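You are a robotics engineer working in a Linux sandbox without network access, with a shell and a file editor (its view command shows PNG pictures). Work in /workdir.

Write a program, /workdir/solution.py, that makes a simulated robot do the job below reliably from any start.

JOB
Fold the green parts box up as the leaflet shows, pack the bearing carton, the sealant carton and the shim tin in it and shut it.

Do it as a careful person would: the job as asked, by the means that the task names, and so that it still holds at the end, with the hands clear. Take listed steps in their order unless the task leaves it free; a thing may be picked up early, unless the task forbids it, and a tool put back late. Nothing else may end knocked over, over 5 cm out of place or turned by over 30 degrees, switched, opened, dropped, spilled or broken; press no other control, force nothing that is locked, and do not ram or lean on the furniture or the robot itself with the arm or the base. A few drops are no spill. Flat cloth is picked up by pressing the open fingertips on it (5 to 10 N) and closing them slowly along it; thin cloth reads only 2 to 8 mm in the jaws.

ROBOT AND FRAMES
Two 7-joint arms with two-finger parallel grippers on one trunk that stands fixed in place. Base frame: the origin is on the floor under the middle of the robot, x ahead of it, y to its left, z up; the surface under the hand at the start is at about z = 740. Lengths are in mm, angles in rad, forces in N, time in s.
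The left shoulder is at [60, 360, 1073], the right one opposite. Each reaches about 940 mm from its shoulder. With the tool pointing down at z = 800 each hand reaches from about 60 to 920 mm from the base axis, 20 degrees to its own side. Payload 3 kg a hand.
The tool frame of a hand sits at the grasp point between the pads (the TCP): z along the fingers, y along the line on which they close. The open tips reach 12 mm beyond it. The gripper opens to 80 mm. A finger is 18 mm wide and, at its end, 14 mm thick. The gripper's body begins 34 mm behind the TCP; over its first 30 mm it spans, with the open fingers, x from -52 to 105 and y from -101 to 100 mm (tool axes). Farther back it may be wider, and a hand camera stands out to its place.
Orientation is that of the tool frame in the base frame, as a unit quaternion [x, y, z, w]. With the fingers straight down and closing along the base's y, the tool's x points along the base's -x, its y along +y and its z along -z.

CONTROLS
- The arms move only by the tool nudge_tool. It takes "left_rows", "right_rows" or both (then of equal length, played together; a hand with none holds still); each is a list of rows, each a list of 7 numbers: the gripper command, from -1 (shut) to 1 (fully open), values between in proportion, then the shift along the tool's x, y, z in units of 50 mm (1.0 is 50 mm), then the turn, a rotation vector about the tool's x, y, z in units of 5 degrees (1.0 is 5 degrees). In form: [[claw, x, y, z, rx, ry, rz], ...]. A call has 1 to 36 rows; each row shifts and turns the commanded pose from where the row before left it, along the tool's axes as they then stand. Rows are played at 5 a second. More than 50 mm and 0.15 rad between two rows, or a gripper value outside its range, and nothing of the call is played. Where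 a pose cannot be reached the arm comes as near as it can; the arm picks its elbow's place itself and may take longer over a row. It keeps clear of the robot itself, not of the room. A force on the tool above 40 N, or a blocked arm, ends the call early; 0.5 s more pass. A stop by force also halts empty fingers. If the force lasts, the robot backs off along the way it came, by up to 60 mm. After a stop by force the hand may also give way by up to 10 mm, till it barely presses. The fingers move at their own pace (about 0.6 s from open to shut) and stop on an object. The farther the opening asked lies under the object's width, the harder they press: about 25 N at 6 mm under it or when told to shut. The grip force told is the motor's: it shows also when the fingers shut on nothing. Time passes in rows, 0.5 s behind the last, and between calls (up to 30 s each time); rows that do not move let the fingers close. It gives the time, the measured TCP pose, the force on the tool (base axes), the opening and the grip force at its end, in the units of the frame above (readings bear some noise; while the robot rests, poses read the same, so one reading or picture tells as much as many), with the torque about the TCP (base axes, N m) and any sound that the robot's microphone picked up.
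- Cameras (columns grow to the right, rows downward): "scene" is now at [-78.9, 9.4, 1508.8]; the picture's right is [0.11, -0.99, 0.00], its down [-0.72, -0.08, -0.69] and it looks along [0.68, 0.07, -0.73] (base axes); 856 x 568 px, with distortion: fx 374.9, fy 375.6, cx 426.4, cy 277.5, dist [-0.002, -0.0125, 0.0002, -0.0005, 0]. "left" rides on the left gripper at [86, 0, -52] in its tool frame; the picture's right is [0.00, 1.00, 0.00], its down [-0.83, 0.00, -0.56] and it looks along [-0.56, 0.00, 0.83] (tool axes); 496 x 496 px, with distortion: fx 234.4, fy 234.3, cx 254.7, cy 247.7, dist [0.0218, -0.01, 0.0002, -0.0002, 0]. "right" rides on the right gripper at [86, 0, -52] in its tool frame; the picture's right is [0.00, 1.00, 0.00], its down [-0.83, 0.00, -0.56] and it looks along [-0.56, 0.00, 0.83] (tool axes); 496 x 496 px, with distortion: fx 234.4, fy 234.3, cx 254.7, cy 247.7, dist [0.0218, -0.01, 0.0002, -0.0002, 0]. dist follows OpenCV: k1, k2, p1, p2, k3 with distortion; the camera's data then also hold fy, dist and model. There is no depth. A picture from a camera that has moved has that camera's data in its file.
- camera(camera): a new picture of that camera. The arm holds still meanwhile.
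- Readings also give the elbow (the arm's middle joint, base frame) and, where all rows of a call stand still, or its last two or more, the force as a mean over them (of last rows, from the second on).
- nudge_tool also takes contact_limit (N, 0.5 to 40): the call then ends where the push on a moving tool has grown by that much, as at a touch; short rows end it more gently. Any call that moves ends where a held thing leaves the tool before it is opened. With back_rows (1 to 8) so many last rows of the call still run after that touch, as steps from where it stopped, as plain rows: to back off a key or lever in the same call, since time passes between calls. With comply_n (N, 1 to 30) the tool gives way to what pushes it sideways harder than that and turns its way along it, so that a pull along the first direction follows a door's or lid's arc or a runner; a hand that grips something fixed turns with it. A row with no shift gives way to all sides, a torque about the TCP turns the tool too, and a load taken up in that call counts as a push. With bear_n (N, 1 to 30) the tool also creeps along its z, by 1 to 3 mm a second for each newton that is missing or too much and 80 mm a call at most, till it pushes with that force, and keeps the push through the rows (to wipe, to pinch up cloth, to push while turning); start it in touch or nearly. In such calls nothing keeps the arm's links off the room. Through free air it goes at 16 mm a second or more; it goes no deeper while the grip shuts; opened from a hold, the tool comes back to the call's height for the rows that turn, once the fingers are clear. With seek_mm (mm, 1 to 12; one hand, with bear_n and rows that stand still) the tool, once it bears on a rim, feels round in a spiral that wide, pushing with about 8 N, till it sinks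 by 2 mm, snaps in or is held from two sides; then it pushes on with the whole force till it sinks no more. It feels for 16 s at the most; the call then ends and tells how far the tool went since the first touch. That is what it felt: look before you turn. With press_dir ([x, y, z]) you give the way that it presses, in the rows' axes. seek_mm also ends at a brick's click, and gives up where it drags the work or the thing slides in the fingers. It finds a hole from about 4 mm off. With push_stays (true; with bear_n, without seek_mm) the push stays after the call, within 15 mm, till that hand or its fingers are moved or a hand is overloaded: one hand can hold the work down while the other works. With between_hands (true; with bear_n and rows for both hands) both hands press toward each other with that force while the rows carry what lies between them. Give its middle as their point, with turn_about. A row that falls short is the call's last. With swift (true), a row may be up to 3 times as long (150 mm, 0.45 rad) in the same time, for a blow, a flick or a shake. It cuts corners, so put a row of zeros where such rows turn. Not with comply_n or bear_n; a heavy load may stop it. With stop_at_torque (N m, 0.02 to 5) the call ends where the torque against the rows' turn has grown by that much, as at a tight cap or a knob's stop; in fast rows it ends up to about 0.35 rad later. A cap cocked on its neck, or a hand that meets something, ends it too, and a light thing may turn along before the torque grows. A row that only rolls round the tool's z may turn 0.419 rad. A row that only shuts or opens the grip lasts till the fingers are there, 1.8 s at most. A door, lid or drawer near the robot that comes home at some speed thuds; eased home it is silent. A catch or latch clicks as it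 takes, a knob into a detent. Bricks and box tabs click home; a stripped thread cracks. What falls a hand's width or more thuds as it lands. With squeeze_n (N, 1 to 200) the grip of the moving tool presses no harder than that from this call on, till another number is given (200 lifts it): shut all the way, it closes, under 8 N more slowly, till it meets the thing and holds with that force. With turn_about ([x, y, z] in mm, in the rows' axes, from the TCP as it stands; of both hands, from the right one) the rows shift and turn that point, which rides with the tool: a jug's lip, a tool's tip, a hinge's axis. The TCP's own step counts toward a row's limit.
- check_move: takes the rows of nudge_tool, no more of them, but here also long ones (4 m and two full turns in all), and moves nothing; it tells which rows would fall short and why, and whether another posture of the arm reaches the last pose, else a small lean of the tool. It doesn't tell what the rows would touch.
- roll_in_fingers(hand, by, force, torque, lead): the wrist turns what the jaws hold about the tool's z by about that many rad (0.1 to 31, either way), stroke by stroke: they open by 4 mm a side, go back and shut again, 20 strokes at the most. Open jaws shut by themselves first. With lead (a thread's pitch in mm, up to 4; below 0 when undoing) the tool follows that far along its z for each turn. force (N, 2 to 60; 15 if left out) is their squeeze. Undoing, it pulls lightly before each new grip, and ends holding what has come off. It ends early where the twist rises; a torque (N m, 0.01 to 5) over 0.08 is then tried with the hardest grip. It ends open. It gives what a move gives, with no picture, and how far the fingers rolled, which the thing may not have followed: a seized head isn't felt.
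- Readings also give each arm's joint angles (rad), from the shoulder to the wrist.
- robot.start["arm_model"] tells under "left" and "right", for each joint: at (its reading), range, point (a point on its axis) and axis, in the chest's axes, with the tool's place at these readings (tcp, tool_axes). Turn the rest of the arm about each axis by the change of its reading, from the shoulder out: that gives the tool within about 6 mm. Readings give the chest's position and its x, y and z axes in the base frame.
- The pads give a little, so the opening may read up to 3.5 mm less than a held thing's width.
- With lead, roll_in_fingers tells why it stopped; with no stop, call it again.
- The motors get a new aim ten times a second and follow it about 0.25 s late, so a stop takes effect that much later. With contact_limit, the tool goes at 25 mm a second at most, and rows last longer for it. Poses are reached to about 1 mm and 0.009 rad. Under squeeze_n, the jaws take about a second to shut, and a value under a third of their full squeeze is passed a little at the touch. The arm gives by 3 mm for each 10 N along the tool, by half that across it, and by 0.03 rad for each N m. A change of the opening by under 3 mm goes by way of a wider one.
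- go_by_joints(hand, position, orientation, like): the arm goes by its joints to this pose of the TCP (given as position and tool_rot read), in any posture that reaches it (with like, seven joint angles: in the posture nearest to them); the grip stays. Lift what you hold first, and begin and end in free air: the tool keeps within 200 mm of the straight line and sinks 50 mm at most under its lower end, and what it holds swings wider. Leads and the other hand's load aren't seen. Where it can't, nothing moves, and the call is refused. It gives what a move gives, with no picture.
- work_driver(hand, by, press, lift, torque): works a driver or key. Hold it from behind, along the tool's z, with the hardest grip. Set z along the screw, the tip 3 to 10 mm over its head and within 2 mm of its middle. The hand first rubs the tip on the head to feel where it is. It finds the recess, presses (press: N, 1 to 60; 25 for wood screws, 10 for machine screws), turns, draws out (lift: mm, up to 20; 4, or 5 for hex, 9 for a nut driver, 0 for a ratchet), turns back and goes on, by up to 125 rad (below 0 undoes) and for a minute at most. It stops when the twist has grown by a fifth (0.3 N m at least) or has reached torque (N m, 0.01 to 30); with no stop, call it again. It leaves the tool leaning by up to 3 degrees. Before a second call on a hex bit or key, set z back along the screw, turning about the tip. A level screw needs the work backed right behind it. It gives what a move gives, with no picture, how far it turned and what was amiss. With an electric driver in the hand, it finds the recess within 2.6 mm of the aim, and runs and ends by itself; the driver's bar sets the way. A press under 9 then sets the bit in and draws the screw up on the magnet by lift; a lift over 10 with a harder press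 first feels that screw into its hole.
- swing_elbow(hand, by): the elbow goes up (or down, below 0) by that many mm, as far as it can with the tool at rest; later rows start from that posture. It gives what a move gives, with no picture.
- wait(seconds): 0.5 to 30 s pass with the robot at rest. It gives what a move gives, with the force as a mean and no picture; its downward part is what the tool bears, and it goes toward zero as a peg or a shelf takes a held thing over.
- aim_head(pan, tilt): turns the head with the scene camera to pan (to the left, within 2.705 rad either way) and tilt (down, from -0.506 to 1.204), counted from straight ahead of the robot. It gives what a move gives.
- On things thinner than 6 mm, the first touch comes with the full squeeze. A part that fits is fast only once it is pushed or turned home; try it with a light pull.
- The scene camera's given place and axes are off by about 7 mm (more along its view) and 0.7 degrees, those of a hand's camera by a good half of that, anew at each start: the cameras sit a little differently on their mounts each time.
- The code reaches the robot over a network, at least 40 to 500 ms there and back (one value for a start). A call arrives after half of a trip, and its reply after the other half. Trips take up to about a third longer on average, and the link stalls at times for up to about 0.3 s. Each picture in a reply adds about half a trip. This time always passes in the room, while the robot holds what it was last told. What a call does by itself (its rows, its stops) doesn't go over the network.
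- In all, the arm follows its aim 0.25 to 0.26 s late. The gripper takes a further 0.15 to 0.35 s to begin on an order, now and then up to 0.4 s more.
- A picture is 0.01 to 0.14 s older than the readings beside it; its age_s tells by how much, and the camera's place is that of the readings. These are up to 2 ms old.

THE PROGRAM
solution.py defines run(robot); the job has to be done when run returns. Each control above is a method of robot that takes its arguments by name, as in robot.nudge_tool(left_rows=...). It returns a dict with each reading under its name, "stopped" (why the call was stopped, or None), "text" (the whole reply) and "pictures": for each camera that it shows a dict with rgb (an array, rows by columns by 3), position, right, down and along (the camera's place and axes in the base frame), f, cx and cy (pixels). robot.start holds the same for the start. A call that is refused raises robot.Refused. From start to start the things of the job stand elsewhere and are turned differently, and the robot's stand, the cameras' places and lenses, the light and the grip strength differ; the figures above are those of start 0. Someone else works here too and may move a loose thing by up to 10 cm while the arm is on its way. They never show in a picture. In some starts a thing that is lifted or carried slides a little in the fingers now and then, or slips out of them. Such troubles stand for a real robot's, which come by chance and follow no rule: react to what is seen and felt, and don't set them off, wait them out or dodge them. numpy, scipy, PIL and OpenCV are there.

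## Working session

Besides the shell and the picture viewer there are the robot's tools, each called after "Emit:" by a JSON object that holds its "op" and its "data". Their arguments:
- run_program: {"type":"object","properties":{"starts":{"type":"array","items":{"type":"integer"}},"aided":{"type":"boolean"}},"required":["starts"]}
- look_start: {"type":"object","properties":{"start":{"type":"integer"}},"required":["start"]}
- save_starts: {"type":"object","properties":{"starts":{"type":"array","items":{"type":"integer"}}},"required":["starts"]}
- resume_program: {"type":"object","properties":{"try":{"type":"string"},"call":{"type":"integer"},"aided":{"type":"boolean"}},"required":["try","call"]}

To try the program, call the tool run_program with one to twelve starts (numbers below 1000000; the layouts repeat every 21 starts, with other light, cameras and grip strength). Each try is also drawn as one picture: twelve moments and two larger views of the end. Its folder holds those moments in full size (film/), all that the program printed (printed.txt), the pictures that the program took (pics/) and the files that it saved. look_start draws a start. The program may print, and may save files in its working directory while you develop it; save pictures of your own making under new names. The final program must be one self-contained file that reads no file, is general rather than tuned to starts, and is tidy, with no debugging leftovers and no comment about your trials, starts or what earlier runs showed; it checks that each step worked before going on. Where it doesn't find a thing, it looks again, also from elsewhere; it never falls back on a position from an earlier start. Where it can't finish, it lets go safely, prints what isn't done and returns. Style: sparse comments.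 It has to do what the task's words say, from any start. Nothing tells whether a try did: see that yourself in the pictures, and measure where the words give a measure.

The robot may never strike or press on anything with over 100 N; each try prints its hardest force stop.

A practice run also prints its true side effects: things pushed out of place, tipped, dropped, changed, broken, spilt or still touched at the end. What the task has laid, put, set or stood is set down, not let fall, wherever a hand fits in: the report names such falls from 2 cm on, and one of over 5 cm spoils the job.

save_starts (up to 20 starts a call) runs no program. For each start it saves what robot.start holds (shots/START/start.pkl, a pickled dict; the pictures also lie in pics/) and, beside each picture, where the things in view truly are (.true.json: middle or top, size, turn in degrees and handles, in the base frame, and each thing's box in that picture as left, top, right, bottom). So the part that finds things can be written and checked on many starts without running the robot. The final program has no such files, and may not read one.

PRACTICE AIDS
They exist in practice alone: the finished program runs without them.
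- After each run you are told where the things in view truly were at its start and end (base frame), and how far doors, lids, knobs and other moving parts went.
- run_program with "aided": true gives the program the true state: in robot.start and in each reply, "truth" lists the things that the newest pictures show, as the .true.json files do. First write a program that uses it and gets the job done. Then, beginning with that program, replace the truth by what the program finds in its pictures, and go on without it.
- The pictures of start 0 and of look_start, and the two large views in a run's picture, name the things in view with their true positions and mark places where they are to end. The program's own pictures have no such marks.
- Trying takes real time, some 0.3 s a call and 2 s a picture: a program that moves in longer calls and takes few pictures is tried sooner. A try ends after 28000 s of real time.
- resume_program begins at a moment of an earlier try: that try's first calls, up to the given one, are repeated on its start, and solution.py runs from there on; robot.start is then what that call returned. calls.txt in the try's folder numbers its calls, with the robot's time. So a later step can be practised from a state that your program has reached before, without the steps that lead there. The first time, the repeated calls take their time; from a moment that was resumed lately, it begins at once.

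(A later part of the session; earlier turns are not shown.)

Emit:
{"op": "run_program", "data": {"starts": [100,101,102]}}

```text
start 100: the program ran to its end; ended at 990 s after 393 calls; force stops 0; side effects: none; picture: runs/083_start100/film.png
truly, at the start (base frame, mm): green parts box middle [672.0, 168.0, 741.0], turned 15.0 degrees; bearing carton middle [735.0, -124.0, 749.0], turned -14.0 degrees; green parts box inside top [671.0, 170.0, 743.0], turned 15.0 degrees; sealant carton middle [585.0, -222.0, 750.0], turned 135.0 degrees; shim tin middle [887.0, -165.0, 749.0], turned 84.0 degrees; green parts box back wall middle [641.0, 287.0, 741.0], turned to -0.0 degrees (shut 90.0, open 0.0); green parts box inner wall middle [718.0, -9.0, 741.0], turned to -0.0 degrees (shut 90.0, open 0.0); green parts box left front ear middle [589.0, 20.0, 741.0], turned to -0.0 degrees (shut 90.0, open 0.0); green parts box left back ear middle [527.0, 257.0, 741.0], turned to 0.0 degrees (shut 90.0, open 0.0); green parts box right back ear middle [755.0, 316.0, 741.0], turned to 0.0 degrees (shut 90.0, open 0.0); green parts box wall top middle [710.0, 20.0, 741.0], turned to -0.0 degrees (shut 90.0, open 0.0); green parts box lid middle [611.0, 401.0, 741.0], turned to 0.0 degrees (shut 90.0, open 0.0); green parts box left side middle [557.0, 138.0, 741.0], turned to 0.0 degrees (shut 90.0, open 0.0); green parts box right side middle [786.0, 198.0, 741.0], turned to 0.0 degrees (shut 90.0, open 0.0); green parts box front wall middle [703.0, 49.0, 741.0], turned to -0.0 degrees (shut 90.0, open 0.0); green parts box left lid wing middle [506.0, 378.0, 741.0], turned to 0.0 degrees (shut 90.0, open 0.0)
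truly, at the end (base frame, mm): green parts box wall top middle [648.0, -129.0, 795.0], turned to 84.3 degrees (shut 90.0, open 0.0); green parts box left lid wing middle [562.0, -30.0, 772.0], turned to 88.0 degrees (shut 90.0, open 0.0); green parts box left side middle [557.0, -34.0, 768.0], turned to 89.4 degrees (shut 90.0, open 0.0); green parts box left back ear middle [588.0, 59.0, 768.0], turned to 89.5 degrees (shut 90.0, open 0.0); green parts box lid flap middle [648.0, -120.0, 770.0], turned to 86.6 degrees (shut 90.0, open 0.0); green parts box inner wall middle [648.0, -125.0, 769.0], turned to 94.9 degrees (shut 90.0, open 0.0); green parts box front wall middle [648.0, -132.0, 768.0], turned to 89.5 degrees (shut 90.0, open 0.0); green parts box lid middle [649.0, -28.0, 793.0], turned to 93.1 degrees (shut 90.0, open 0.0); green parts box back wall middle [650.0, 63.0, 768.0], turned to 87.6 degrees (shut 90.0, open 0.0); green parts box right side middle [741.0, -36.0, 768.0], turned to 89.4 degrees (shut 90.0, open 0.0)
truly, parts that move: green parts box back wall turns from 90 (shut) to 0 (open) degrees: -0 at the start, -1.6 to 90.5 on the way, 87.6 at the end; green parts box inner wall turns from 90 (shut) to 0 (open) degrees: -0 at the start, -0.3 to 120.6 on the way, 94.9 at the end; green parts box left front ear turns from 90 (shut) to 0 (open) degrees: -0 at the start, -29.7 to 143.9 on the way, 89.6 at the end; green parts box left back ear turns from 90 (shut) to 0 (open) degrees: 0 at the start, -31.3 to 144.3 on the way, 89.5 at the end; green parts box right back ear turns from 90 (shut) to 0 (open) degrees: 0 at the start, -27.9 to 143.6 on the way, 89.5 at the end; green parts box wall top turns from 90 (shut) to 0 (open) degrees: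 -0 at the start, -0.5 to 88.8 on the way, 84.3 at the end; green parts box lid turns from 90 (shut) to 0 (open) degrees: 0 at the start, -0.5 to 93.1 on the way, 93.1 at the end; green parts box left side turns from 90 (shut) to 0 (open) degrees: 0 at the start, 0 to 147.6 on the way, 89.4 at the end
The box is folded, packed and shut.

start 101: the program ran to its end; ended at 953 s after 413 calls; force stops 0; side effects: none; picture: runs/083_start101/film.png
truly, at the start (base frame, mm): green parts box middle [721.0, 313.0, 741.0], turned 0.0 degrees; bearing carton middle [710.0, -45.0, 749.0], turned -135.0 degrees; green parts box inside top [721.0, 314.0, 743.0], turned 0.0 degrees; sealant carton middle [862.0, -66.0, 750.0], turned 38.0 degrees; shim tin middle [759.0, 72.0, 749.0], turned -58.0 degrees; green parts box left back ear middle [603.0, 435.0, 741.0], turned to 0.0 degrees (shut 90.0, open 0.0); green parts box left side middle [603.0, 313.0, 741.0], turned to 0.0 degrees (shut 90.0, open 0.0); green parts box back wall middle [721.0, 436.0, 741.0], turned to -0.0 degrees (shut 90.0, open 0.0); green parts box left lid wing middle [614.0, 558.0, 741.0], turned to 0.0 degrees (shut 90.0, open 0.0); selector rail middle [576.0, -425.0, 759.0], turned -90.0 degrees; green parts box lid middle [721.0, 554.0, 741.0], turned to 0.0 degrees (shut 90.0, open 0.0); green parts box left front ear middle [602.0, 190.0, 741.0], turned to -0.0 degrees (shut 90.0, open 0.0); selector rail middle [620.0, -425.0, 759.0], turned -90.0 degrees; selector rail middle [664.0, -425.0, 759.0], turned -90.0 degrees; green parts box front wall middle [720.0, 189.0, 741.0], turned to -0.0 degrees (shut 90.0, open 0.0); green parts box right back ear middle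 [839.0, 435.0, 741.0], turned to 0.0 degrees (shut 90.0, open 0.0)
truly, at the end (base frame, mm): green parts box middle [651.0, -34.0, 741.0], turned 0.0 degrees; green parts box wall top middle [652.0, -127.0, 795.0], turned to 85.0 degrees (shut 90.0, open 0.0); green parts box left lid wing middle [564.0, -31.0, 773.0], turned to 88.0 degrees (shut 90.0, open 0.0); green parts box left side middle [560.0, -34.0, 768.0], turned to 89.3 degrees (shut 90.0, open 0.0); green parts box left back ear middle [588.0, 59.0, 768.0], turned to 89.6 degrees (shut 90.0, open 0.0); green parts box lid flap middle [652.0, -119.0, 771.0], turned to 87.0 degrees (shut 90.0, open 0.0); green parts box inner wall middle [652.0, -123.0, 769.0], turned to 94.2 degrees (shut 90.0, open 0.0); green parts box front wall middle [652.0, -131.0, 768.0], turned to 89.5 degrees (shut 90.0, open 0.0); green parts box lid middle [651.0, -27.0, 794.0], turned to 92.7 degrees (shut 90.0, open 0.0); green parts box back wall middle [651.0, 64.0, 768.0], turned to 87.6 degrees (shut 90.0, open 0.0); green parts box right side middle [743.0, -33.0, 768.0], turned to 89.3 degrees (shut 90.0, open 0.0); selector rail middle [576.0, -425.0, 759.0], turned -90.0 degrees; selector rail middle [620.0, -425.0, 759.0], turned -90.0 degrees; selector rail middle [664.0, -425.0, 759.0], turned -90.0 degrees
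truly, parts that move: green parts box left back ear turns from 90 (shut) to 0 (open) degrees: 0 at the start, -30.4 to 142.4 on the way, 89.6 at the end; green parts box left side turns from 90 (shut) to 0 (open) degrees: 0 at the start, 0 to 147.5 on the way, 89.3 at the end; green parts box back wall turns from 90 (shut) to 0 (open) degrees: -0 at the start, -1.6 to 90.5 on the way, 87.6 at the end; green parts box left lid wing turns from 90 (shut) to 0 (open) degrees: 0 at the start, 0 to 149.2 on the way, 88 at the end; green parts box lid turns from 90 (shut) to 0 (open) degrees: 0 at the start, -0.6 to 92.7 on the way, 92.7 at the end; green parts box left front ear turns from 90 (shut) to 0 (open) degrees: -0 at the start, -30.1 to 143 on the way, 89.6 at the end; green parts box front wall turns from 90 (shut) to 0 (open) degrees: -0 at the start, -0.1 to 91.1 on the way, 89.5 at the end; green parts box right back ear turns from 90 (shut) to 0 (open) degrees: 0 at the start, -27.9 to 144.5 on the way, 89.6 at the end
The box is folded, packed and shut.

start 102: the program ran to its end; ended at 980 s after 419 calls; force stops 0; side effects: none; picture: runs/083_start102/film.png
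truly, at the start (base frame, mm): green parts box middle [662.0, 396.0, 741.0], turned -1.0 degrees; bearing carton middle [882.0, -38.0, 749.0], turned 172.0 degrees; green parts box inside top [662.0, 397.0, 743.0], turned -1.0 degrees; sealant carton middle [604.0, -45.0, 750.0], turned -19.0 degrees; shim tin middle [777.0, 24.0, 749.0], turned -44.0 degrees; green parts box left side middle [544.0, 397.0, 741.0], turned to 0.0 degrees (shut 90.0, open 0.0); green parts box left back ear middle [546.0, 520.0, 741.0], turned to 0.0 degrees (shut 90.0, open 0.0); green parts box left front ear middle [543.0, 275.0, 741.0], turned to -0.0 degrees (shut 90.0, open 0.0); green parts box back wall middle [664.0, 519.0, 741.0], turned to -0.0 degrees (shut 90.0, open 0.0); green parts box front wall middle [661.0, 272.0, 741.0], turned to -0.0 degrees (shut 90.0, open 0.0); green parts box left lid wing middle [558.0, 642.0, 741.0], turned to 0.0 degrees (shut 90.0, open 0.0); green parts box wall top middle [660.0, 243.0, 741.0], turned to -0.0 degrees (shut 90.0, open 0.0); green parts box inner wall middle [660.0, 213.0, 741.0], turned to -0.0 degrees (shut 90.0, open 0.0); green parts box lid middle [666.0, 637.0, 741.0], turned to 0.0 degrees (shut 90.0, open 0.0); green parts box right side middle [781.0, 394.0, 741.0], turned to 0.0 degrees (shut 90.0, open 0.0); green parts box right back ear middle [782.0, 517.0, 741.0], turned to 0.0 degrees (shut 90.0, open 0.0)
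truly, at the end (base frame, mm): green parts box wall top middle [646.0, -133.0, 795.0], turned to 83.5 degrees (shut 90.0, open 0.0); green parts box left lid wing middle [560.0, -35.0, 773.0], turned to 88.3 degrees (shut 90.0, open 0.0); green parts box left side middle [556.0, -38.0, 768.0], turned to 89.4 degrees (shut 90.0, open 0.0); green parts box left back ear middle [586.0, 55.0, 768.0], turned to 89.5 degrees (shut 90.0, open 0.0); green parts box lid flap middle [647.0, -124.0, 771.0], turned to 86.9 degrees (shut 90.0, open 0.0); green parts box inner wall middle [646.0, -129.0, 769.0], turned to 95.7 degrees (shut 90.0, open 0.0); green parts box front wall middle [646.0, -136.0, 768.0], turned to 89.5 degrees (shut 90.0, open 0.0); green parts box lid middle [647.0, -32.0, 794.0], turned to 92.9 degrees (shut 90.0, open 0.0); green parts box back wall middle [648.0, 58.0, 768.0], turned to 87.6 degrees (shut 90.0, open 0.0); green parts box right side middle [739.0, -40.0, 768.0], turned to 89.4 degrees (shut 90.0, open 0.0); selector rail middle [576.0, -475.0, 759.0], turned -90.0 degrees; selector rail middle [620.0, -475.0, 759.0], turned -90.0 degrees
truly, parts that move: green parts box left side turns from 90 (shut) to 0 (open) degrees: 0 at the start, 0 to 147.7 on the way, 89.4 at the end; green parts box left back ear turns from 90 (shut) to 0 (open) degrees: 0 at the start, -31.9 to 144.4 on the way, 89.5 at the end; green parts box left front ear turns from 90 (shut) to 0 (open) degrees: -0 at the start, -29.8 to 143.4 on the way, 89.6 at the end; green parts box back wall turns from 90 (shut) to 0 (open) degrees: -0 at the start, -1.3 to 90.5 on the way, 87.6 at the end; green parts box front wall turns from 90 (shut) to 0 (open) degrees: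 -0 at the start, -0 to 91.6 on the way, 89.5 at the end; green parts box left lid wing turns from 90 (shut) to 0 (open) degrees: 0 at the start, 0 to 149.9 on the way, 88.3 at the end; green parts box wall top turns from 90 (shut) to 0 (open) degrees: -0 at the start, -0.4 to 89.1 on the way, 83.5 at the end; green parts box inner wall turns from 90 (shut) to 0 (open) degrees: -0 at the start, -0.2 to 122.6 on the way, 95.7 at the end
The box is folded, packed and shut.
```

Emit:
{"op": "run_program", "data": {"starts": [103,104,105,106,107,108,109]}}

```text
start 103: the program ran to its end; ended at 969 s after 377 calls; force stops 0; side effects: none; picture: runs/084_start103/film.png
truly, at the start (base frame, mm): green parts box middle [690.0, 216.0, 741.0], turned 23.0 degrees; bearing carton middle [620.0, -81.0, 749.0], turned 28.0 degrees; green parts box inside top [690.0, 217.0, 743.0], turned 23.0 degrees; sealant carton middle [735.0, -230.0, 750.0], turned -63.0 degrees; shim tin middle [775.0, -49.0, 749.0], turned -76.0 degrees; green parts box back wall middle [643.0, 329.0, 741.0], turned to -0.0 degrees (shut 90.0, open 0.0); green parts box left back ear middle [534.0, 283.0, 741.0], turned to 0.0 degrees (shut 90.0, open 0.0); green parts box left side middle [581.0, 170.0, 741.0], turned to 0.0 degrees (shut 90.0, open 0.0); green parts box lid middle [597.0, 438.0, 741.0], turned to 0.0 degrees (shut 90.0, open 0.0); green parts box left lid wing middle [496.0, 400.0, 741.0], turned to 0.0 degrees (shut 90.0, open 0.0); green parts box right back ear middle [752.0, 374.0, 741.0], turned to 0.0 degrees (shut 90.0, open 0.0); green parts box right side middle [799.0, 261.0, 741.0], turned to 0.0 degrees (shut 90.0, open 0.0); green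 parts box left front ear middle [629.0, 57.0, 741.0], turned to -0.0 degrees (shut 90.0, open 0.0); selector rail middle [664.0, -525.0, 759.0], turned -90.0 degrees; selector rail middle [620.0, -525.0, 759.0], turned -90.0 degrees; green parts box right lid wing middle [695.0, 483.0, 741.0], turned to 0.0 degrees (shut 90.0, open 0.0)
truly, at the end (base frame, mm): green parts box wall top middle [634.0, -130.0, 795.0], turned to 84.0 degrees (shut 90.0, open 0.0); green parts box left lid wing middle [551.0, -28.0, 772.0], turned to 88.0 degrees (shut 90.0, open 0.0); green parts box left side middle [547.0, -32.0, 768.0], turned to 89.6 degrees (shut 90.0, open 0.0); green parts box left back ear middle [581.0, 60.0, 768.0], turned to 89.5 degrees (shut 90.0, open 0.0); green parts box inner wall middle [634.0, -126.0, 769.0], turned to 95.2 degrees (shut 90.0, open 0.0); green parts box lid flap middle [634.0, -121.0, 769.0], turned to 86.4 degrees (shut 90.0, open 0.0); green parts box front wall middle [634.0, -133.0, 768.0], turned to 89.5 degrees (shut 90.0, open 0.0); green parts box lid middle [639.0, -29.0, 793.0], turned to 93.4 degrees (shut 90.0, open 0.0); green parts box back wall middle [643.0, 61.0, 768.0], turned to 87.7 degrees (shut 90.0, open 0.0); green parts box right side middle [730.0, -41.0, 768.0], turned to 89.5 degrees (shut 90.0, open 0.0)
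truly, parts that move: green parts box back wall turns from 90 (shut) to 0 (open) degrees: -0 at the start, -1.7 to 90.5 on the way, 87.7 at the end; green parts box left back ear turns from 90 (shut) to 0 (open) degrees: 0 at the start, -28.4 to 148 on the way, 89.5 at the end; green parts box left side turns from 90 (shut) to 0 (open) degrees: 0 at the start, 0 to 147 on the way, 89.6 at the end; green parts box lid turns from 90 (shut) to 0 (open) degrees: 0 at the start, -0.8 to 93.4 on the way, 93.4 at the end; green parts box left lid wing turns from 90 (shut) to 0 (open) degrees: 0 at the start, 0 to 148.5 on the way, 88 at the end; green parts box right back ear turns from 90 (shut) to 0 (open) degrees: 0 at the start, -27.9 to 142.7 on the way, 89.5 at the end; green parts box right side turns from 90 (shut) to 0 (open) degrees: 0 at the start, 0 to 146.9 on the way, 89.5 at the end; green parts box left front ear turns from 90 (shut) to 0 (open) degrees: -0 at the start, -28.5 to 142.5 on the way, 89.6 at the end
The box is folded, packed and shut.

start 104: the program ran to its end; ended at 1128 s after 500 calls; force stops 0; side effects: none; picture: runs/084_start104/film.png
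truly, at the start (base frame, mm): green parts box middle [674.0, 250.0, 741.0], turned 27.0 degrees; bearing carton middle [595.0, 23.0, 749.0], turned 60.0 degrees; green parts box inside top [673.0, 252.0, 743.0], turned 27.0 degrees; sealant carton middle [658.0, -127.0, 750.0], turned -56.0 degrees; shim tin middle [859.0, -6.0, 749.0], turned -66.0 degrees; green parts box left back ear middle [513.0, 305.0, 741.0], turned to 0.0 degrees (shut 90.0, open 0.0); green parts box back wall middle [618.0, 360.0, 741.0], turned to -0.0 degrees (shut 90.0, open 0.0); green parts box left lid wing middle [466.0, 419.0, 741.0], turned to 0.0 degrees (shut 90.0, open 0.0); green parts box lid middle [564.0, 465.0, 741.0], turned to -0.0 degrees (shut 90.0, open 0.0); green parts box left side middle [569.0, 196.0, 741.0], turned to 0.0 degrees (shut 90.0, open 0.0); green parts box right back ear middle [723.0, 413.0, 741.0], turned to 0.0 degrees (shut 90.0, open 0.0); green parts box right lid wing middle [658.0, 517.0, 741.0], turned to 0.0 degrees (shut 90.0, open 0.0); green parts box lid flap middle [512.0, 566.0, 741.0], turned to 0.0 degrees (shut 90.0, open 0.0); green parts box right side middle [779.0, 304.0, 741.0], turned to 0.0 degrees (shut 90.0, open 0.0); green parts box left front ear middle [625.0, 87.0, 741.0], turned to -0.0 degrees (shut 90.0, open 0.0); green parts box front wall middle [730.0, 141.0, 741.0], turned to -0.0 degrees (shut 90.0, open 0.0)
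truly, at the end (base frame, mm): green parts box middle [655.0, -29.0, 741.0], turned 3.0 degrees; bearing carton middle [625.0, 3.0, 752.0], turned 94.0 degrees; green parts box inside top [655.0, -27.0, 743.0], turned 3.0 degrees; sealant carton middle [696.0, -24.0, 753.0], turned -87.0 degrees; shim tin middle [630.0, -68.0, 752.0], turned -32.0 degrees; green parts box lid flap middle [643.0, 215.0, 942.0], turned to 40.2 degrees (shut 90.0, open 0.0); green parts box left lid wing middle [558.0, 145.0, 859.0], turned to 86.6 degrees (shut 90.0, open 0.0); green parts box lid middle [645.0, 165.0, 845.0], turned to 23.5 degrees (shut 90.0, open 0.0); green parts box wall top middle [660.0, -122.0, 795.0], turned to 83.9 degrees (shut 90.0, open 0.0); green parts box right lid wing middle [734.0, 154.0, 859.0], turned to 86.2 degrees (shut 90.0, open 0.0); green parts box left side middle [563.0, -34.0, 768.0], turned to 88.9 degrees (shut 90.0, open 0.0); green parts box left back ear middle [588.0, 64.0, 769.0], turned to 83.6 degrees (shut 90.0, open 0.0); green parts box inner wall middle [660.0, -119.0, 769.0], turned to 95.2 degrees (shut 90.0, open 0.0); green parts box front wall middle [660.0, -126.0, 768.0], turned to 89.5 degrees (shut 90.0, open 0.0); green parts box back wall middle [649.0, 90.0, 756.0], turned to 31.8 degrees (shut 90.0, open 0.0); green parts box right back ear middle [713.0, 71.0, 769.0], turned to 83.6 degrees (shut 90.0, open 0.0)
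truly, parts that move: green parts box left back ear turns from 90 (shut) to 0 (open) degrees: 0 at the start, -31.1 to 143.9 on the way, 83.6 at the end; green parts box back wall turns from 90 (shut) to 0 (open) degrees: -0 at the start, -1.5 to 76.9 on the way, 31.8 at the end; green parts box left lid wing turns from 90 (shut) to 0 (open) degrees: 0 at the start, 0 to 148 on the way, 86.6 at the end; green parts box lid turns from 90 (shut) to 0 (open) degrees: -0 at the start, -0.5 to 55.3 on the way, 23.5 at the end; green parts box left side turns from 90 (shut) to 0 (open) degrees: 0 at the start, 0 to 147.6 on the way, 88.9 at the end; green parts box right back ear turns from 90 (shut) to 0 (open) degrees: 0 at the start, -27.9 to 138.9 on the way, 83.6 at the end; green parts box right lid wing turns from 90 (shut) to 0 (open) degrees: 0 at the start, 0 to 147.2 on the way, 86.2 at the end; green parts box lid flap turns from 90 (shut) to 0 (open) degrees: 0 at the start, -0.1 to 112.5 on the way, 40.2 at the end
Not done: shut it (shutting the lid did not work).

start 105: the program ran to its end; ended at 1011 s after 429 calls; force stops 0; side effects: none; picture: runs/084_start105/film.png
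truly, at the start (base frame, mm): green parts box middle [683.0, 203.0, 741.0], turned -16.0 degrees; bearing carton middle [581.0, -30.0, 749.0], turned 120.0 degrees; green parts box inside top [684.0, 205.0, 743.0], turned -16.0 degrees; sealant carton middle [765.0, -95.0, 750.0], turned -109.0 degrees; shim tin middle [614.0, -155.0, 749.0], turned 31.0 degrees; green parts box left side middle [570.0, 235.0, 741.0], turned to 0.0 degrees (shut 90.0, open 0.0); green parts box left back ear middle [603.0, 353.0, 741.0], turned to 0.0 degrees (shut 90.0, open 0.0); green parts box left front ear middle [536.0, 118.0, 741.0], turned to -0.0 degrees (shut 90.0, open 0.0); green parts box back wall middle [717.0, 322.0, 741.0], turned to -0.0 degrees (shut 90.0, open 0.0); green parts box front wall middle [649.0, 85.0, 741.0], turned to -0.0 degrees (shut 90.0, open 0.0); green parts box wall top middle [641.0, 56.0, 741.0], turned to -0.0 degrees (shut 90.0, open 0.0); green parts box inner wall middle [633.0, 28.0, 741.0], turned to -0.0 degrees (shut 90.0, open 0.0); green parts box left lid wing middle [647.0, 468.0, 741.0], turned to 0.0 degrees (shut 90.0, open 0.0); green parts box right side middle [797.0, 171.0, 741.0], turned to 0.0 degrees (shut 90.0, open 0.0); green parts box lid middle [749.0, 435.0, 741.0], turned to 0.0 degrees (shut 90.0, open 0.0); green parts box right back ear middle [830.0, 289.0, 741.0], turned to 0.0 degrees (shut 90.0, open 0.0)
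truly, at the end (base frame, mm): green parts box wall top middle [635.0, -127.0, 795.0], turned to 84.2 degrees (shut 90.0, open 0.0); green parts box left lid wing middle [554.0, -24.0, 773.0], turned to 88.1 degrees (shut 90.0, open 0.0); green parts box left side middle [549.0, -28.0, 768.0], turned to 89.4 degrees (shut 90.0, open 0.0); green parts box left back ear middle [584.0, 64.0, 768.0], turned to 89.5 degrees (shut 90.0, open 0.0); green parts box lid flap middle [636.0, -118.0, 771.0], turned to 86.9 degrees (shut 90.0, open 0.0); green parts box inner wall middle [636.0, -123.0, 769.0], turned to 95.0 degrees (shut 90.0, open 0.0); green parts box front wall middle [635.0, -130.0, 768.0], turned to 89.5 degrees (shut 90.0, open 0.0); green parts box lid middle [641.0, -26.0, 794.0], turned to 92.9 degrees (shut 90.0, open 0.0); green parts box back wall middle [647.0, 64.0, 768.0], turned to 87.6 degrees (shut 90.0, open 0.0); green parts box right side middle [733.0, -39.0, 768.0], turned to 89.4 degrees (shut 90.0, open 0.0)
truly, parts that move: green parts box left side turns from 90 (shut) to 0 (open) degrees: 0 at the start, 0 to 147.3 on the way, 89.4 at the end; green parts box left back ear turns from 90 (shut) to 0 (open) degrees: 0 at the start, -29.7 to 145.2 on the way, 89.5 at the end; green parts box left front ear turns from 90 (shut) to 0 (open) degrees: -0 at the start, -28.6 to 143.1 on the way, 89.6 at the end; green parts box back wall turns from 90 (shut) to 0 (open) degrees: -0 at the start, -1.7 to 90.5 on the way, 87.6 at the end; green parts box front wall turns from 90 (shut) to 0 (open) degrees: -0 at the start, -0 to 91.1 on the way, 89.5 at the end; green parts box wall top turns from 90 (shut) to 0 (open) degrees: -0 at the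 start, -0.5 to 88.4 on the way, 84.2 at the end; green parts box inner wall turns from 90 (shut) to 0 (open) degrees: -0 at the start, -0.1 to 121.9 on the way, 95 at the end; green parts box left lid wing turns from 90 (shut) to 0 (open) degrees: 0 at the start, 0 to 149.4 on the way, 88.1 at the end
The box is folded, packed and shut.

start 106: the program ran to its end; ended at 1089 s after 480 calls; force stops 2, the hardest at 40 N; side effects: none; picture: runs/084_start106/film.png
truly, at the start (base frame, mm): green parts box middle [653.0, 104.0, 741.0], turned -15.0 degrees; bearing carton middle [791.0, -126.0, 749.0], turned -171.0 degrees; green parts box inside top [653.0, 105.0, 743.0], turned -15.0 degrees; sealant carton middle [621.0, -254.0, 750.0], turned -156.0 degrees; shim tin middle [682.0, -146.0, 749.0], turned -31.0 degrees; green parts box back wall middle [685.0, 222.0, 741.0], turned to -0.0 degrees (shut 90.0, open 0.0); green parts box left back ear middle [571.0, 253.0, 741.0], turned to 0.0 degrees (shut 90.0, open 0.0); green parts box left side middle [539.0, 135.0, 741.0], turned to 0.0 degrees (shut 90.0, open 0.0); green parts box right back ear middle [799.0, 191.0, 741.0], turned to 0.0 degrees (shut 90.0, open 0.0); green parts box lid middle [716.0, 336.0, 741.0], turned to 0.0 degrees (shut 90.0, open 0.0); green parts box right side middle [767.0, 72.0, 741.0], turned to 0.0 degrees (shut 90.0, open 0.0); green parts box left lid wing middle [613.0, 368.0, 741.0], turned to 0.0 degrees (shut 90.0, open 0.0); green parts box right lid wing middle [821.0, 311.0, 741.0], turned to 0.0 degrees (shut 90.0, open 0.0); green parts box front wall middle [620.0, -15.0, 741.0], turned to -0.0 degrees (shut 90.0, open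 0.0); green parts box left front ear middle [506.0, 17.0, 741.0], turned to -0.0 degrees (shut 90.0, open 0.0); green parts box wall top middle [612.0, -44.0, 741.0], turned to -0.0 degrees (shut 90.0, open 0.0)
truly, at the end (base frame, mm): green parts box wall top middle [636.0, -132.0, 795.0], turned to 83.6 degrees (shut 90.0, open 0.0); green parts box left lid wing middle [554.0, -30.0, 772.0], turned to 88.0 degrees (shut 90.0, open 0.0); green parts box left side middle [549.0, -33.0, 768.0], turned to 89.4 degrees (shut 90.0, open 0.0); green parts box left back ear middle [584.0, 58.0, 768.0], turned to 89.5 degrees (shut 90.0, open 0.0); green parts box lid flap middle [636.0, -123.0, 770.0], turned to 86.7 degrees (shut 90.0, open 0.0); green parts box inner wall middle [636.0, -128.0, 769.0], turned to 95.6 degrees (shut 90.0, open 0.0); green parts box front wall middle [636.0, -135.0, 768.0], turned to 89.5 degrees (shut 90.0, open 0.0); green parts box lid middle [641.0, -31.0, 793.0], turned to 93.0 degrees (shut 90.0, open 0.0); green parts box back wall middle [646.0, 59.0, 768.0], turned to 87.6 degrees (shut 90.0, open 0.0); green parts box right side middle [733.0, -43.0, 768.0], turned to 89.4 degrees (shut 90.0, open 0.0)
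truly, parts that move: green parts box back wall turns from 90 (shut) to 0 (open) degrees: -0 at the start, -1.2 to 90.5 on the way, 87.6 at the end; green parts box left back ear turns from 90 (shut) to 0 (open) degrees: 0 at the start, -31.4 to 143.9 on the way, 89.5 at the end; green parts box left side turns from 90 (shut) to 0 (open) degrees: 0 at the start, 0 to 147.6 on the way, 89.4 at the end; green parts box right back ear turns from 90 (shut) to 0 (open) degrees: 0 at the start, -28.6 to 143.1 on the way, 89.6 at the end; green parts box lid turns from 90 (shut) to 0 (open) degrees: 0 at the start, -0.2 to 93 on the way, 93 at the end; green parts box right side turns from 90 (shut) to 0 (open) degrees: 0 at the start, 0 to 147.1 on the way, 89.4 at the end; green parts box left lid wing turns from 90 (shut) to 0 (open) degrees: 0 at the start, 0 to 148.2 on the way, 88 at the end; green parts box right lid wing turns from 90 (shut) to 0 (open) degrees: 0 at the start, 0 to 150.7 on the way, 88.8 at the end
The box is folded, packed and shut.

start 107: the program ran to its end; ended at 956 s after 381 calls; force stops 1, the hardest at 40 N; side effects: none; picture: runs/084_start107/film.png
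truly, at the start (base frame, mm): green parts box middle [682.0, 163.0, 741.0], turned 4.0 degrees; bearing carton middle [619.0, -213.0, 749.0], turned -179.0 degrees; green parts box inside top [682.0, 165.0, 743.0], turned 4.0 degrees; sealant carton middle [574.0, -72.0, 750.0], turned 82.0 degrees; shim tin middle [826.0, -283.0, 749.0], turned -15.0 degrees; green parts box left back ear middle [555.0, 277.0, 741.0], turned to 0.0 degrees (shut 90.0, open 0.0); green parts box left side middle [564.0, 154.0, 741.0], turned to 0.0 degrees (shut 90.0, open 0.0); green parts box left lid wing middle [556.0, 399.0, 741.0], turned to 0.0 degrees (shut 90.0, open 0.0); green parts box back wall middle [673.0, 286.0, 741.0], turned to -0.0 degrees (shut 90.0, open 0.0); green parts box left front ear middle [573.0, 32.0, 741.0], turned to -0.0 degrees (shut 90.0, open 0.0); green parts box lid middle [664.0, 404.0, 741.0], turned to 0.0 degrees (shut 90.0, open 0.0); green parts box inner wall middle [696.0, -19.0, 741.0], turned to -0.0 degrees (shut 90.0, open 0.0); green parts box front wall middle [691.0, 40.0, 741.0], turned to -0.0 degrees (shut 90.0, open 0.0); green parts box wall top middle [693.0, 10.0, 741.0], turned to -0.0 degrees (shut 90.0, open 0.0)
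truly, at the end (base frame, mm): green parts box wall top middle [657.0, -126.0, 795.0], turned to 84.6 degrees (shut 90.0, open 0.0); green parts box left lid wing middle [566.0, -32.0, 773.0], turned to 88.0 degrees (shut 90.0, open 0.0); green parts box left side middle [562.0, -36.0, 768.0], turned to 89.3 degrees (shut 90.0, open 0.0); green parts box left back ear middle [587.0, 58.0, 768.0], turned to 89.5 degrees (shut 90.0, open 0.0); green parts box lid flap middle [657.0, -118.0, 771.0], turned to 87.0 degrees (shut 90.0, open 0.0); green parts box inner wall middle [657.0, -122.0, 769.0], turned to 94.6 degrees (shut 90.0, open 0.0); green parts box front wall middle [657.0, -129.0, 768.0], turned to 89.5 degrees (shut 90.0, open 0.0); green parts box lid middle [653.0, -25.0, 794.0], turned to 92.7 degrees (shut 90.0, open 0.0); green parts box back wall middle [649.0, 65.0, 768.0], turned to 87.6 degrees (shut 90.0, open 0.0); green parts box right side middle [745.0, -29.0, 768.0], turned to 89.3 degrees (shut 90.0, open 0.0)
truly, parts that move: green parts box left back ear turns from 90 (shut) to 0 (open) degrees: 0 at the start, -31.1 to 144.6 on the way, 89.5 at the end; green parts box left side turns from 90 (shut) to 0 (open) degrees: 0 at the start, 0 to 147.6 on the way, 89.3 at the end; green parts box left lid wing turns from 90 (shut) to 0 (open) degrees: 0 at the start, 0 to 146.7 on the way, 88 at the end; green parts box back wall turns from 90 (shut) to 0 (open) degrees: -0 at the start, -1.4 to 90.5 on the way, 87.6 at the end; green parts box left front ear turns from 90 (shut) to 0 (open) degrees: -0 at the start, -29.7 to 144.4 on the way, 89.6 at the end; green parts box lid turns from 90 (shut) to 0 (open) degrees: 0 at the start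, -0.4 to 92.7 on the way, 92.7 at the end; green parts box inner wall turns from 90 (shut) to 0 (open) degrees: -0 at the start, -0.4 to 120.6 on the way, 94.6 at the end; green parts box front wall turns from 90 (shut) to 0 (open) degrees: -0 at the start, -0 to 91 on the way, 89.5 at the end
The box is folded, packed and shut.

start 108: the program ran to its end; ended at 970 s after 427 calls; force stops 0; side effects: none; picture: runs/084_start108/film.png
truly, at the start (base frame, mm): green parts box middle [713.0, 41.0, 741.0], turned -1.0 degrees; bearing carton middle [582.0, -162.0, 749.0], turned 28.0 degrees; green parts box inside top [713.0, 43.0, 743.0], turned -1.0 degrees; sealant carton middle [629.0, -271.0, 750.0], turned 36.0 degrees; shim tin middle [930.0, -207.0, 749.0], turned -5.0 degrees; green parts box left back ear middle [597.0, 165.0, 741.0], turned to 0.0 degrees (shut 90.0, open 0.0); green parts box left side middle [595.0, 42.0, 741.0], turned to 0.0 degrees (shut 90.0, open 0.0); green parts box left lid wing middle [608.0, 287.0, 741.0], turned to 0.0 degrees (shut 90.0, open 0.0); green parts box back wall middle [715.0, 164.0, 741.0], turned to -0.0 degrees (shut 90.0, open 0.0); green parts box inner wall middle [711.0, -142.0, 741.0], turned to -0.0 degrees (shut 90.0, open 0.0); green parts box left front ear middle [594.0, -80.0, 741.0], turned to -0.0 degrees (shut 90.0, open 0.0); green parts box lid middle [716.0, 282.0, 741.0], turned to 0.0 degrees (shut 90.0, open 0.0); green parts box wall top middle [712.0, -112.0, 741.0], turned to -0.0 degrees (shut 90.0, open 0.0); green parts box front wall middle [712.0, -82.0, 741.0], turned to -0.0 degrees (shut 90.0, open 0.0); green parts box lid flap middle [717.0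, 396.0, 741.0], turned to 0.0 degrees (shut 90.0, open 0.0); green parts box right back ear middle [833.0, 162.0, 741.0], turned to 0.0 degrees (shut 90.0, open 0.0)
truly, at the end (base frame, mm): green parts box wall top middle [635.0, -132.0, 795.0], turned to 84.7 degrees (shut 90.0, open 0.0); green parts box left lid wing middle [553.0, -31.0, 773.0], turned to 88.9 degrees (shut 90.0, open 0.0); green parts box left side middle [548.0, -34.0, 768.0], turned to 89.3 degrees (shut 90.0, open 0.0); green parts box left back ear middle [582.0, 58.0, 768.0], turned to 89.5 degrees (shut 90.0, open 0.0); green parts box lid flap middle [636.0, -124.0, 772.0], turned to 87.7 degrees (shut 90.0, open 0.0); green parts box inner wall middle [636.0, -128.0, 769.0], turned to 94.5 degrees (shut 90.0, open 0.0); green parts box front wall middle [635.0, -136.0, 768.0], turned to 89.5 degrees (shut 90.0, open 0.0); green parts box lid middle [640.0, -32.0, 794.0], turned to 92.1 degrees (shut 90.0, open 0.0); green parts box back wall middle [645.0, 59.0, 768.0], turned to 88.0 degrees (shut 90.0, open 0.0); green parts box right side middle [732.0, -43.0, 768.0], turned to 89.3 degrees (shut 90.0, open 0.0)
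truly, parts that move: green parts box left back ear turns from 90 (shut) to 0 (open) degrees: 0 at the start, -27.9 to 142.6 on the way, 89.5 at the end; green parts box left side turns from 90 (shut) to 0 (open) degrees: 0 at the start, 0 to 146.8 on the way, 89.3 at the end; green parts box left lid wing turns from 90 (shut) to 0 (open) degrees: 0 at the start, 0 to 150.9 on the way, 88.9 at the end; green parts box back wall turns from 90 (shut) to 0 (open) degrees: -0 at the start, -0.9 to 90.5 on the way, 88 at the end; green parts box inner wall turns from 90 (shut) to 0 (open) degrees: -0 at the start, -0 to 121.1 on the way, 94.5 at the end; green parts box left front ear turns from 90 (shut) to 0 (open) degrees: -0 at the start, -27.9 to 143.8 on the way, 89.6 at the end; green parts box lid turns from 90 (shut) to 0 (open) degrees: 0 at the start, -0.2 to 92.1 on the way, 92.1 at the end; green parts box wall top turns from 90 (shut) to 0 (open) degrees: -0 at the start, -0.4 to 89.2 on the way, 84.7 at the end
The box is folded, packed and shut.

start 109: the program ran to its end; ended at 913 s after 377 calls; force stops 0; side effects: none; picture: runs/084_start109/film.png
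truly, at the start (base frame, mm): green parts box middle [718.0, 161.0, 741.0], turned -8.0 degrees; bearing carton middle [707.0, -130.0, 749.0], turned 48.0 degrees; green parts box inside top [718.0, 162.0, 743.0], turned -8.0 degrees; sealant carton middle [818.0, -137.0, 750.0], turned 145.0 degrees; shim tin middle [815.0, -269.0, 749.0], turned 160.0 degrees; green parts box left side middle [600.0, 176.0, 741.0], turned to 0.0 degrees (shut 90.0, open 0.0); green parts box left back ear middle [617.0, 298.0, 741.0], turned to 0.0 degrees (shut 90.0, open 0.0); green parts box left front ear middle [584.0, 55.0, 741.0], turned to -0.0 degrees (shut 90.0, open 0.0); green parts box back wall middle [734.0, 283.0, 741.0], turned to -0.0 degrees (shut 90.0, open 0.0); green parts box front wall middle [701.0, 38.0, 741.0], turned to -0.0 degrees (shut 90.0, open 0.0); green parts box wall top middle [697.0, 9.0, 741.0], turned to -0.0 degrees (shut 90.0, open 0.0); green parts box left lid wing middle [643.0, 417.0, 741.0], turned to 0.0 degrees (shut 90.0, open 0.0); green parts box inner wall middle [693.0, -20.0, 741.0], turned to -0.0 degrees (shut 90.0, open 0.0); green parts box lid middle [749.0, 400.0, 741.0], turned to 0.0 degrees (shut 90.0, open 0.0); green parts box right side middle [835.0, 145.0, 741.0], turned to 0.0 degrees (shut 90.0, open 0.0); green parts box right back ear middle [851.0, 266.0, 741.0], turned to 0.0 degrees (shut 90.0, open 0.0)
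truly, at the end (base frame, mm): green parts box wall top middle [635.0, -131.0, 795.0], turned to 84.6 degrees (shut 90.0, open 0.0); green parts box left lid wing middle [552.0, -30.0, 773.0], turned to 88.0 degrees (shut 90.0, open 0.0); green parts box left side middle [548.0, -33.0, 768.0], turned to 89.4 degrees (shut 90.0, open 0.0); green parts box left back ear middle [582.0, 59.0, 768.0], turned to 89.5 degrees (shut 90.0, open 0.0); green parts box lid flap middle [635.0, -123.0, 771.0], turned to 86.8 degrees (shut 90.0, open 0.0); green parts box inner wall middle [635.0, -127.0, 769.0], turned to 94.6 degrees (shut 90.0, open 0.0); green parts box front wall middle [635.0, -134.0, 768.0], turned to 89.5 degrees (shut 90.0, open 0.0); green parts box lid middle [640.0, -31.0, 794.0], turned to 92.9 degrees (shut 90.0, open 0.0); green parts box back wall middle [645.0, 60.0, 768.0], turned to 87.6 degrees (shut 90.0, open 0.0); green parts box right side middle [731.0, -42.0, 768.0], turned to 89.4 degrees (shut 90.0, open 0.0)
truly, parts that move: green parts box left side turns from 90 (shut) to 0 (open) degrees: 0 at the start, 0 to 147.4 on the way, 89.4 at the end; green parts box left back ear turns from 90 (shut) to 0 (open) degrees: 0 at the start, -30 to 145.3 on the way, 89.5 at the end; green parts box left front ear turns from 90 (shut) to 0 (open) degrees: -0 at the start, -29.5 to 143.7 on the way, 89.6 at the end; green parts box back wall turns from 90 (shut) to 0 (open) degrees: -0 at the start, -1.5 to 90.5 on the way, 87.6 at the end; green parts box front wall turns from 90 (shut) to 0 (open) degrees: -0 at the start, -0 to 91.2 on the way, 89.5 at the end; green parts box wall top turns from 90 (shut) to 0 (open) degrees: -0 at the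 start, -0.4 to 89.2 on the way, 84.6 at the end; green parts box left lid wing turns from 90 (shut) to 0 (open) degrees: 0 at the start, -1 to 148.9 on the way, 88 at the end; green parts box inner wall turns from 90 (shut) to 0 (open) degrees: -0 at the start, -0 to 121.7 on the way, 94.6 at the end
The box is folded, packed and shut.
```

```bash
cd /workdir; cat tmp/ends.py; cat tmp/seq.py
```

```text
import sys,glob,cv2,numpy as np,os,re
run=sys.argv[1]
A,B=[],[]
for d in sorted(glob.glob(f'runs/{run}_start*'),key=lambda s:int(s.split('start')[1])):
    L=sorted(glob.glob(d+'/pics/*_left.png'),key=lambda s:int(os.path.basename(s).split('_')[0]))
    R=sorted(glob.glob(d+'/pics/*_right.png'),key=lambda s:int(os.path.basename(s).split('_')[0]))
    n=lambda s:int(os.path.basename(s).split('_')[0])
    pre=[r for r in R if n(r)<n(L[-2])][-1]
    pre2=[r for r in R if n(r)>n(L[-2])][0]
    for lst,f,crop in ((A,pre2,(60,340,130,410)),(B,R[-1],(60,340,130,410))):
        im=cv2.imread(f)[crop[0]:crop[1],crop[2]:crop[3]].copy()
        cv2.putText(im,d.split('start')[1],(4,20),0,0.7,(0,255,255),2); lst.append(im)
def grid(X):
    X=X+[np.zeros_like(X[0])]*(-len(X)%4)
    return np.vstack([np.hstack(X[i:i+4]) for i in range(0,len(X),4)])
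cv2.imwrite('tmp/pre.png',grid(A)); cv2.imwrite('tmp/post.png',grid(B))
import sys
for d in sys.argv[1:]:
    L=[l.split() for l in open(d+'/calls.txt')]
    t0=0; s=''
    for l in L:
        t=float(l[1]); k=l[3]
        if k=='camera':
            if not s.endswith('|') : s+=f'\n   [{l[0]} t{t:.0f}]|'
        else: s+=f" {'w' if k=='wait' else 'J' if k.startswith('go') else ''}{t-t0:.1f}"
        t0=t
    print(d,s)
```

```bash
cd /workdir; python3 tmp/ends.py '08[34]'; python3 tmp/seq.py runs/084_start104 | tail -22; python3 tmp/seq.py runs/084_start103 | tail -8; cat runs/084_start104/printed.txt; ls runs/084_start104/pics/*.png | tail -22; ls runs/084_start104/film; grep -n "def " src/c_fold.py src/m_main.py
```

```text
   [378 t861]| 4.1
   [380 t865]| 2.2 2.0 1.7 1.4 1.6 2.0 0.9 3.0 3.7
   [390 t883]| 3.4 1.5
   [394 t888]| 2.5
   [396 t891]| 2.2
   [398 t893]| 2.4
   [400 t896]| 2.3
   [402 t898]| 3.5 2.0 3.9 1.8 1.4 1.3 1.0 3.0 2.8 2.0 1.0 2.3 3.9
   [417 t943]| 2.6 1.6
   [421 t947]| 2.9
   [423 t950]| 2.3
   [425 t952]| 2.2
   [427 t954]| 2.4
   [429 t957]| 3.6
   [432 t976]| 2.4 4.0 1.7 1.4 1.4 1.5 3.4 1.7 1.0 1.6 3.5
   [444 t1000]| 4.2
   [446 t1004]| 1.8 1.8 1.9 1.4 1.0 2.5 2.4 2.8 1.8 1.0 1.5 3.6
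   [459 t1028]| 4.3 1.6
   [462 t1034]| 3.9 3.1 0.9 7.8 1.2 2.9 0.8 0.8 0.7 2.4 3.8
   [475 t1062]| 7.4 3.0 7.5 3.5 0.8 0.8 1.5 2.5 3.8
   [486 t1093]| 7.1 2.7 7.2 3.8 0.7 0.8 0.8 2.6 3.8
   [497 t1123]| 4.9 0.8
   [314 t808]| 2.6 2.3 2.2 1.6 1.3 1.8 3.4 3.1 2.2 1.4 1.8 3.8
   [327 t836]| 5.0
   [329 t841]| 2.6 2.2 2.2 1.6 1.7 1.6 3.2 3.0 1.8 1.4 1.8 3.9
   [342 t868]| 4.1
   [344 t873]| 2.0 2.2 2.1 1.6 1.6 3.1 2.8 3.0 2.1 1.2 1.8 3.8
   [357 t900]| 3.5 2.4
   [360 t907]| 4.2 3.9 8.1 1.2 6.9 1.0 6.5 2.7 2.4 2.4 w10.9 3.6 2.5 4.2
   [376 t968]|
Not done: shut it (shutting the lid did not work).
runs/084_start104/pics/455_right.png
runs/084_start104/pics/456_scene.png
runs/084_start104/pics/470_left.png
runs/084_start104/pics/471_right.png
runs/084_start104/pics/474_right.png
runs/084_start104/pics/476_right.png
runs/084_start104/pics/478_right.png
runs/084_start104/pics/480_right.png
runs/084_start104/pics/482_right.png
runs/084_start104/pics/483_scene.png
runs/084_start104/pics/485_right.png
runs/084_start104/pics/497_right.png
runs/084_start104/pics/499_right.png
runs/084_start104/pics/513_right.png
runs/084_start104/pics/516_left.png
runs/084_start104/pics/517_right.png
runs/084_start104/pics/529_left.png
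runs/084_start104/pics/530_right.png
runs/084_start104/pics/541_left.png
runs/084_start104/pics/542_right.png
runs/084_start104/pics/552_left.png
runs/084_start104/pics/553_right.png
00_0s.png
01_34s.png
02_73s.png
03_123s.png
04_176s.png
05_253s.png
06_363s.png
07_511s.png
08_670s.png
09_832s.png
10_973s.png
11_1128s.png
src/c_fold.py:11:    def __init__(self, origin, out, along, R, drift=0):
src/c_fold.py:14:    def pose(self, r, z, roll=15, skew=0, corner=1):
src/c_fold.py:19:    def on_flap(self, length, angle):
src/c_fold.py:28:def arc(start, end, step=7):
src/c_fold.py:32:def between(a, b, t):
src/c_fold.py:39:    def __init__(self, arms, eyes):
src/c_fold.py:44:    def box(self):
src/c_fold.py:47:    def find_blank(self):
src/c_fold.py:69:    def look(self, *creases):
src/c_fold.py:88:    def part(self):
src/c_fold.py:95:    def measure(self, views, creases):
src/c_fold.py:114:    def back_off(self):
src/c_fold.py:121:    def achieve(self, what, done, act, *creases, tries=6):
src/c_fold.py:134:    def near(self, place, distance, spin):
src/c_fold.py:137:    def hold(self, hand, u, v, R, force=28, draw=0.1):
src/c_fold.py:149:    def let_go(self, hand):
src/c_fold.py:154:    def prise(self, hand, pusher, length, height, force):
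src/c_fold.py:164:        def reach(z):
src/c_fold.py:173:    def heave(self, hand, pusher, length, start, end, force, under=1.5):
src/c_fold.py:183:    def bear_along(self, hand, pusher, path, force):
src/c_fold.py:188:    def lift_flap(self, hand, pusher, length, angle):
src/c_fold.py:197:    def fold_flap(self, hand, pusher, length, angle, top):
src/c_fold.py:206:    def carry(self):
src/c_fold.py:210:        def ends(box, gap, z):
src/c_fold.py:225:    def place_blank(self):
src/c_fold.py:228:    def fold_side(self, su):
src/c_fold.py:242:    def fold_ear(self, hand, su, sv, top):
src/c_fold.py:247:        def at(angle, height, spare=0):
src/c_fold.py:263:    def fold_ears(self, sv):
src/c_fold.py:274:    def raise_front(self):
src/c_fold.py:287:    def astride(self, s, z, w=56, lean=0):
src/c_fold.py:292:    def roll_front(self):
src/c_fold.py:313:    def lock_front(self):
src/c_fold.py:340:    def seat_front(self):
src/c_fold.py:350:    def release_front(self, width):
src/c_fold.py:354:    def drag(self):
src/c_fold.py:365:    def place_tray(self, distance=18):
src/c_fold.py:368:    def fold_wing(self, su):
src/c_fold.py:384:    def fold_tuck(self):
src/c_fold.py:394:        def at(a):
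src/c_fold.py:403:    def hold_tray(self):
src/c_fold.py:412:    def raise_back(self):
src/c_fold.py:417:        def pinch(angle, r=30):
src/c_fold.py:435:    def fold(self):
src/c_fold.py:451:    def on_lid(self, angle, reach=None):
src/c_fold.py:461:    def on_tuck(self, angle, tuck, reach):
src/c_fold.py:467:    def shut_lid(self):
src/c_fold.py:492:    def shut(self):
src/m_main.py:3:def work_zones(box):
src/m_main.py:11:def run(robot):
```

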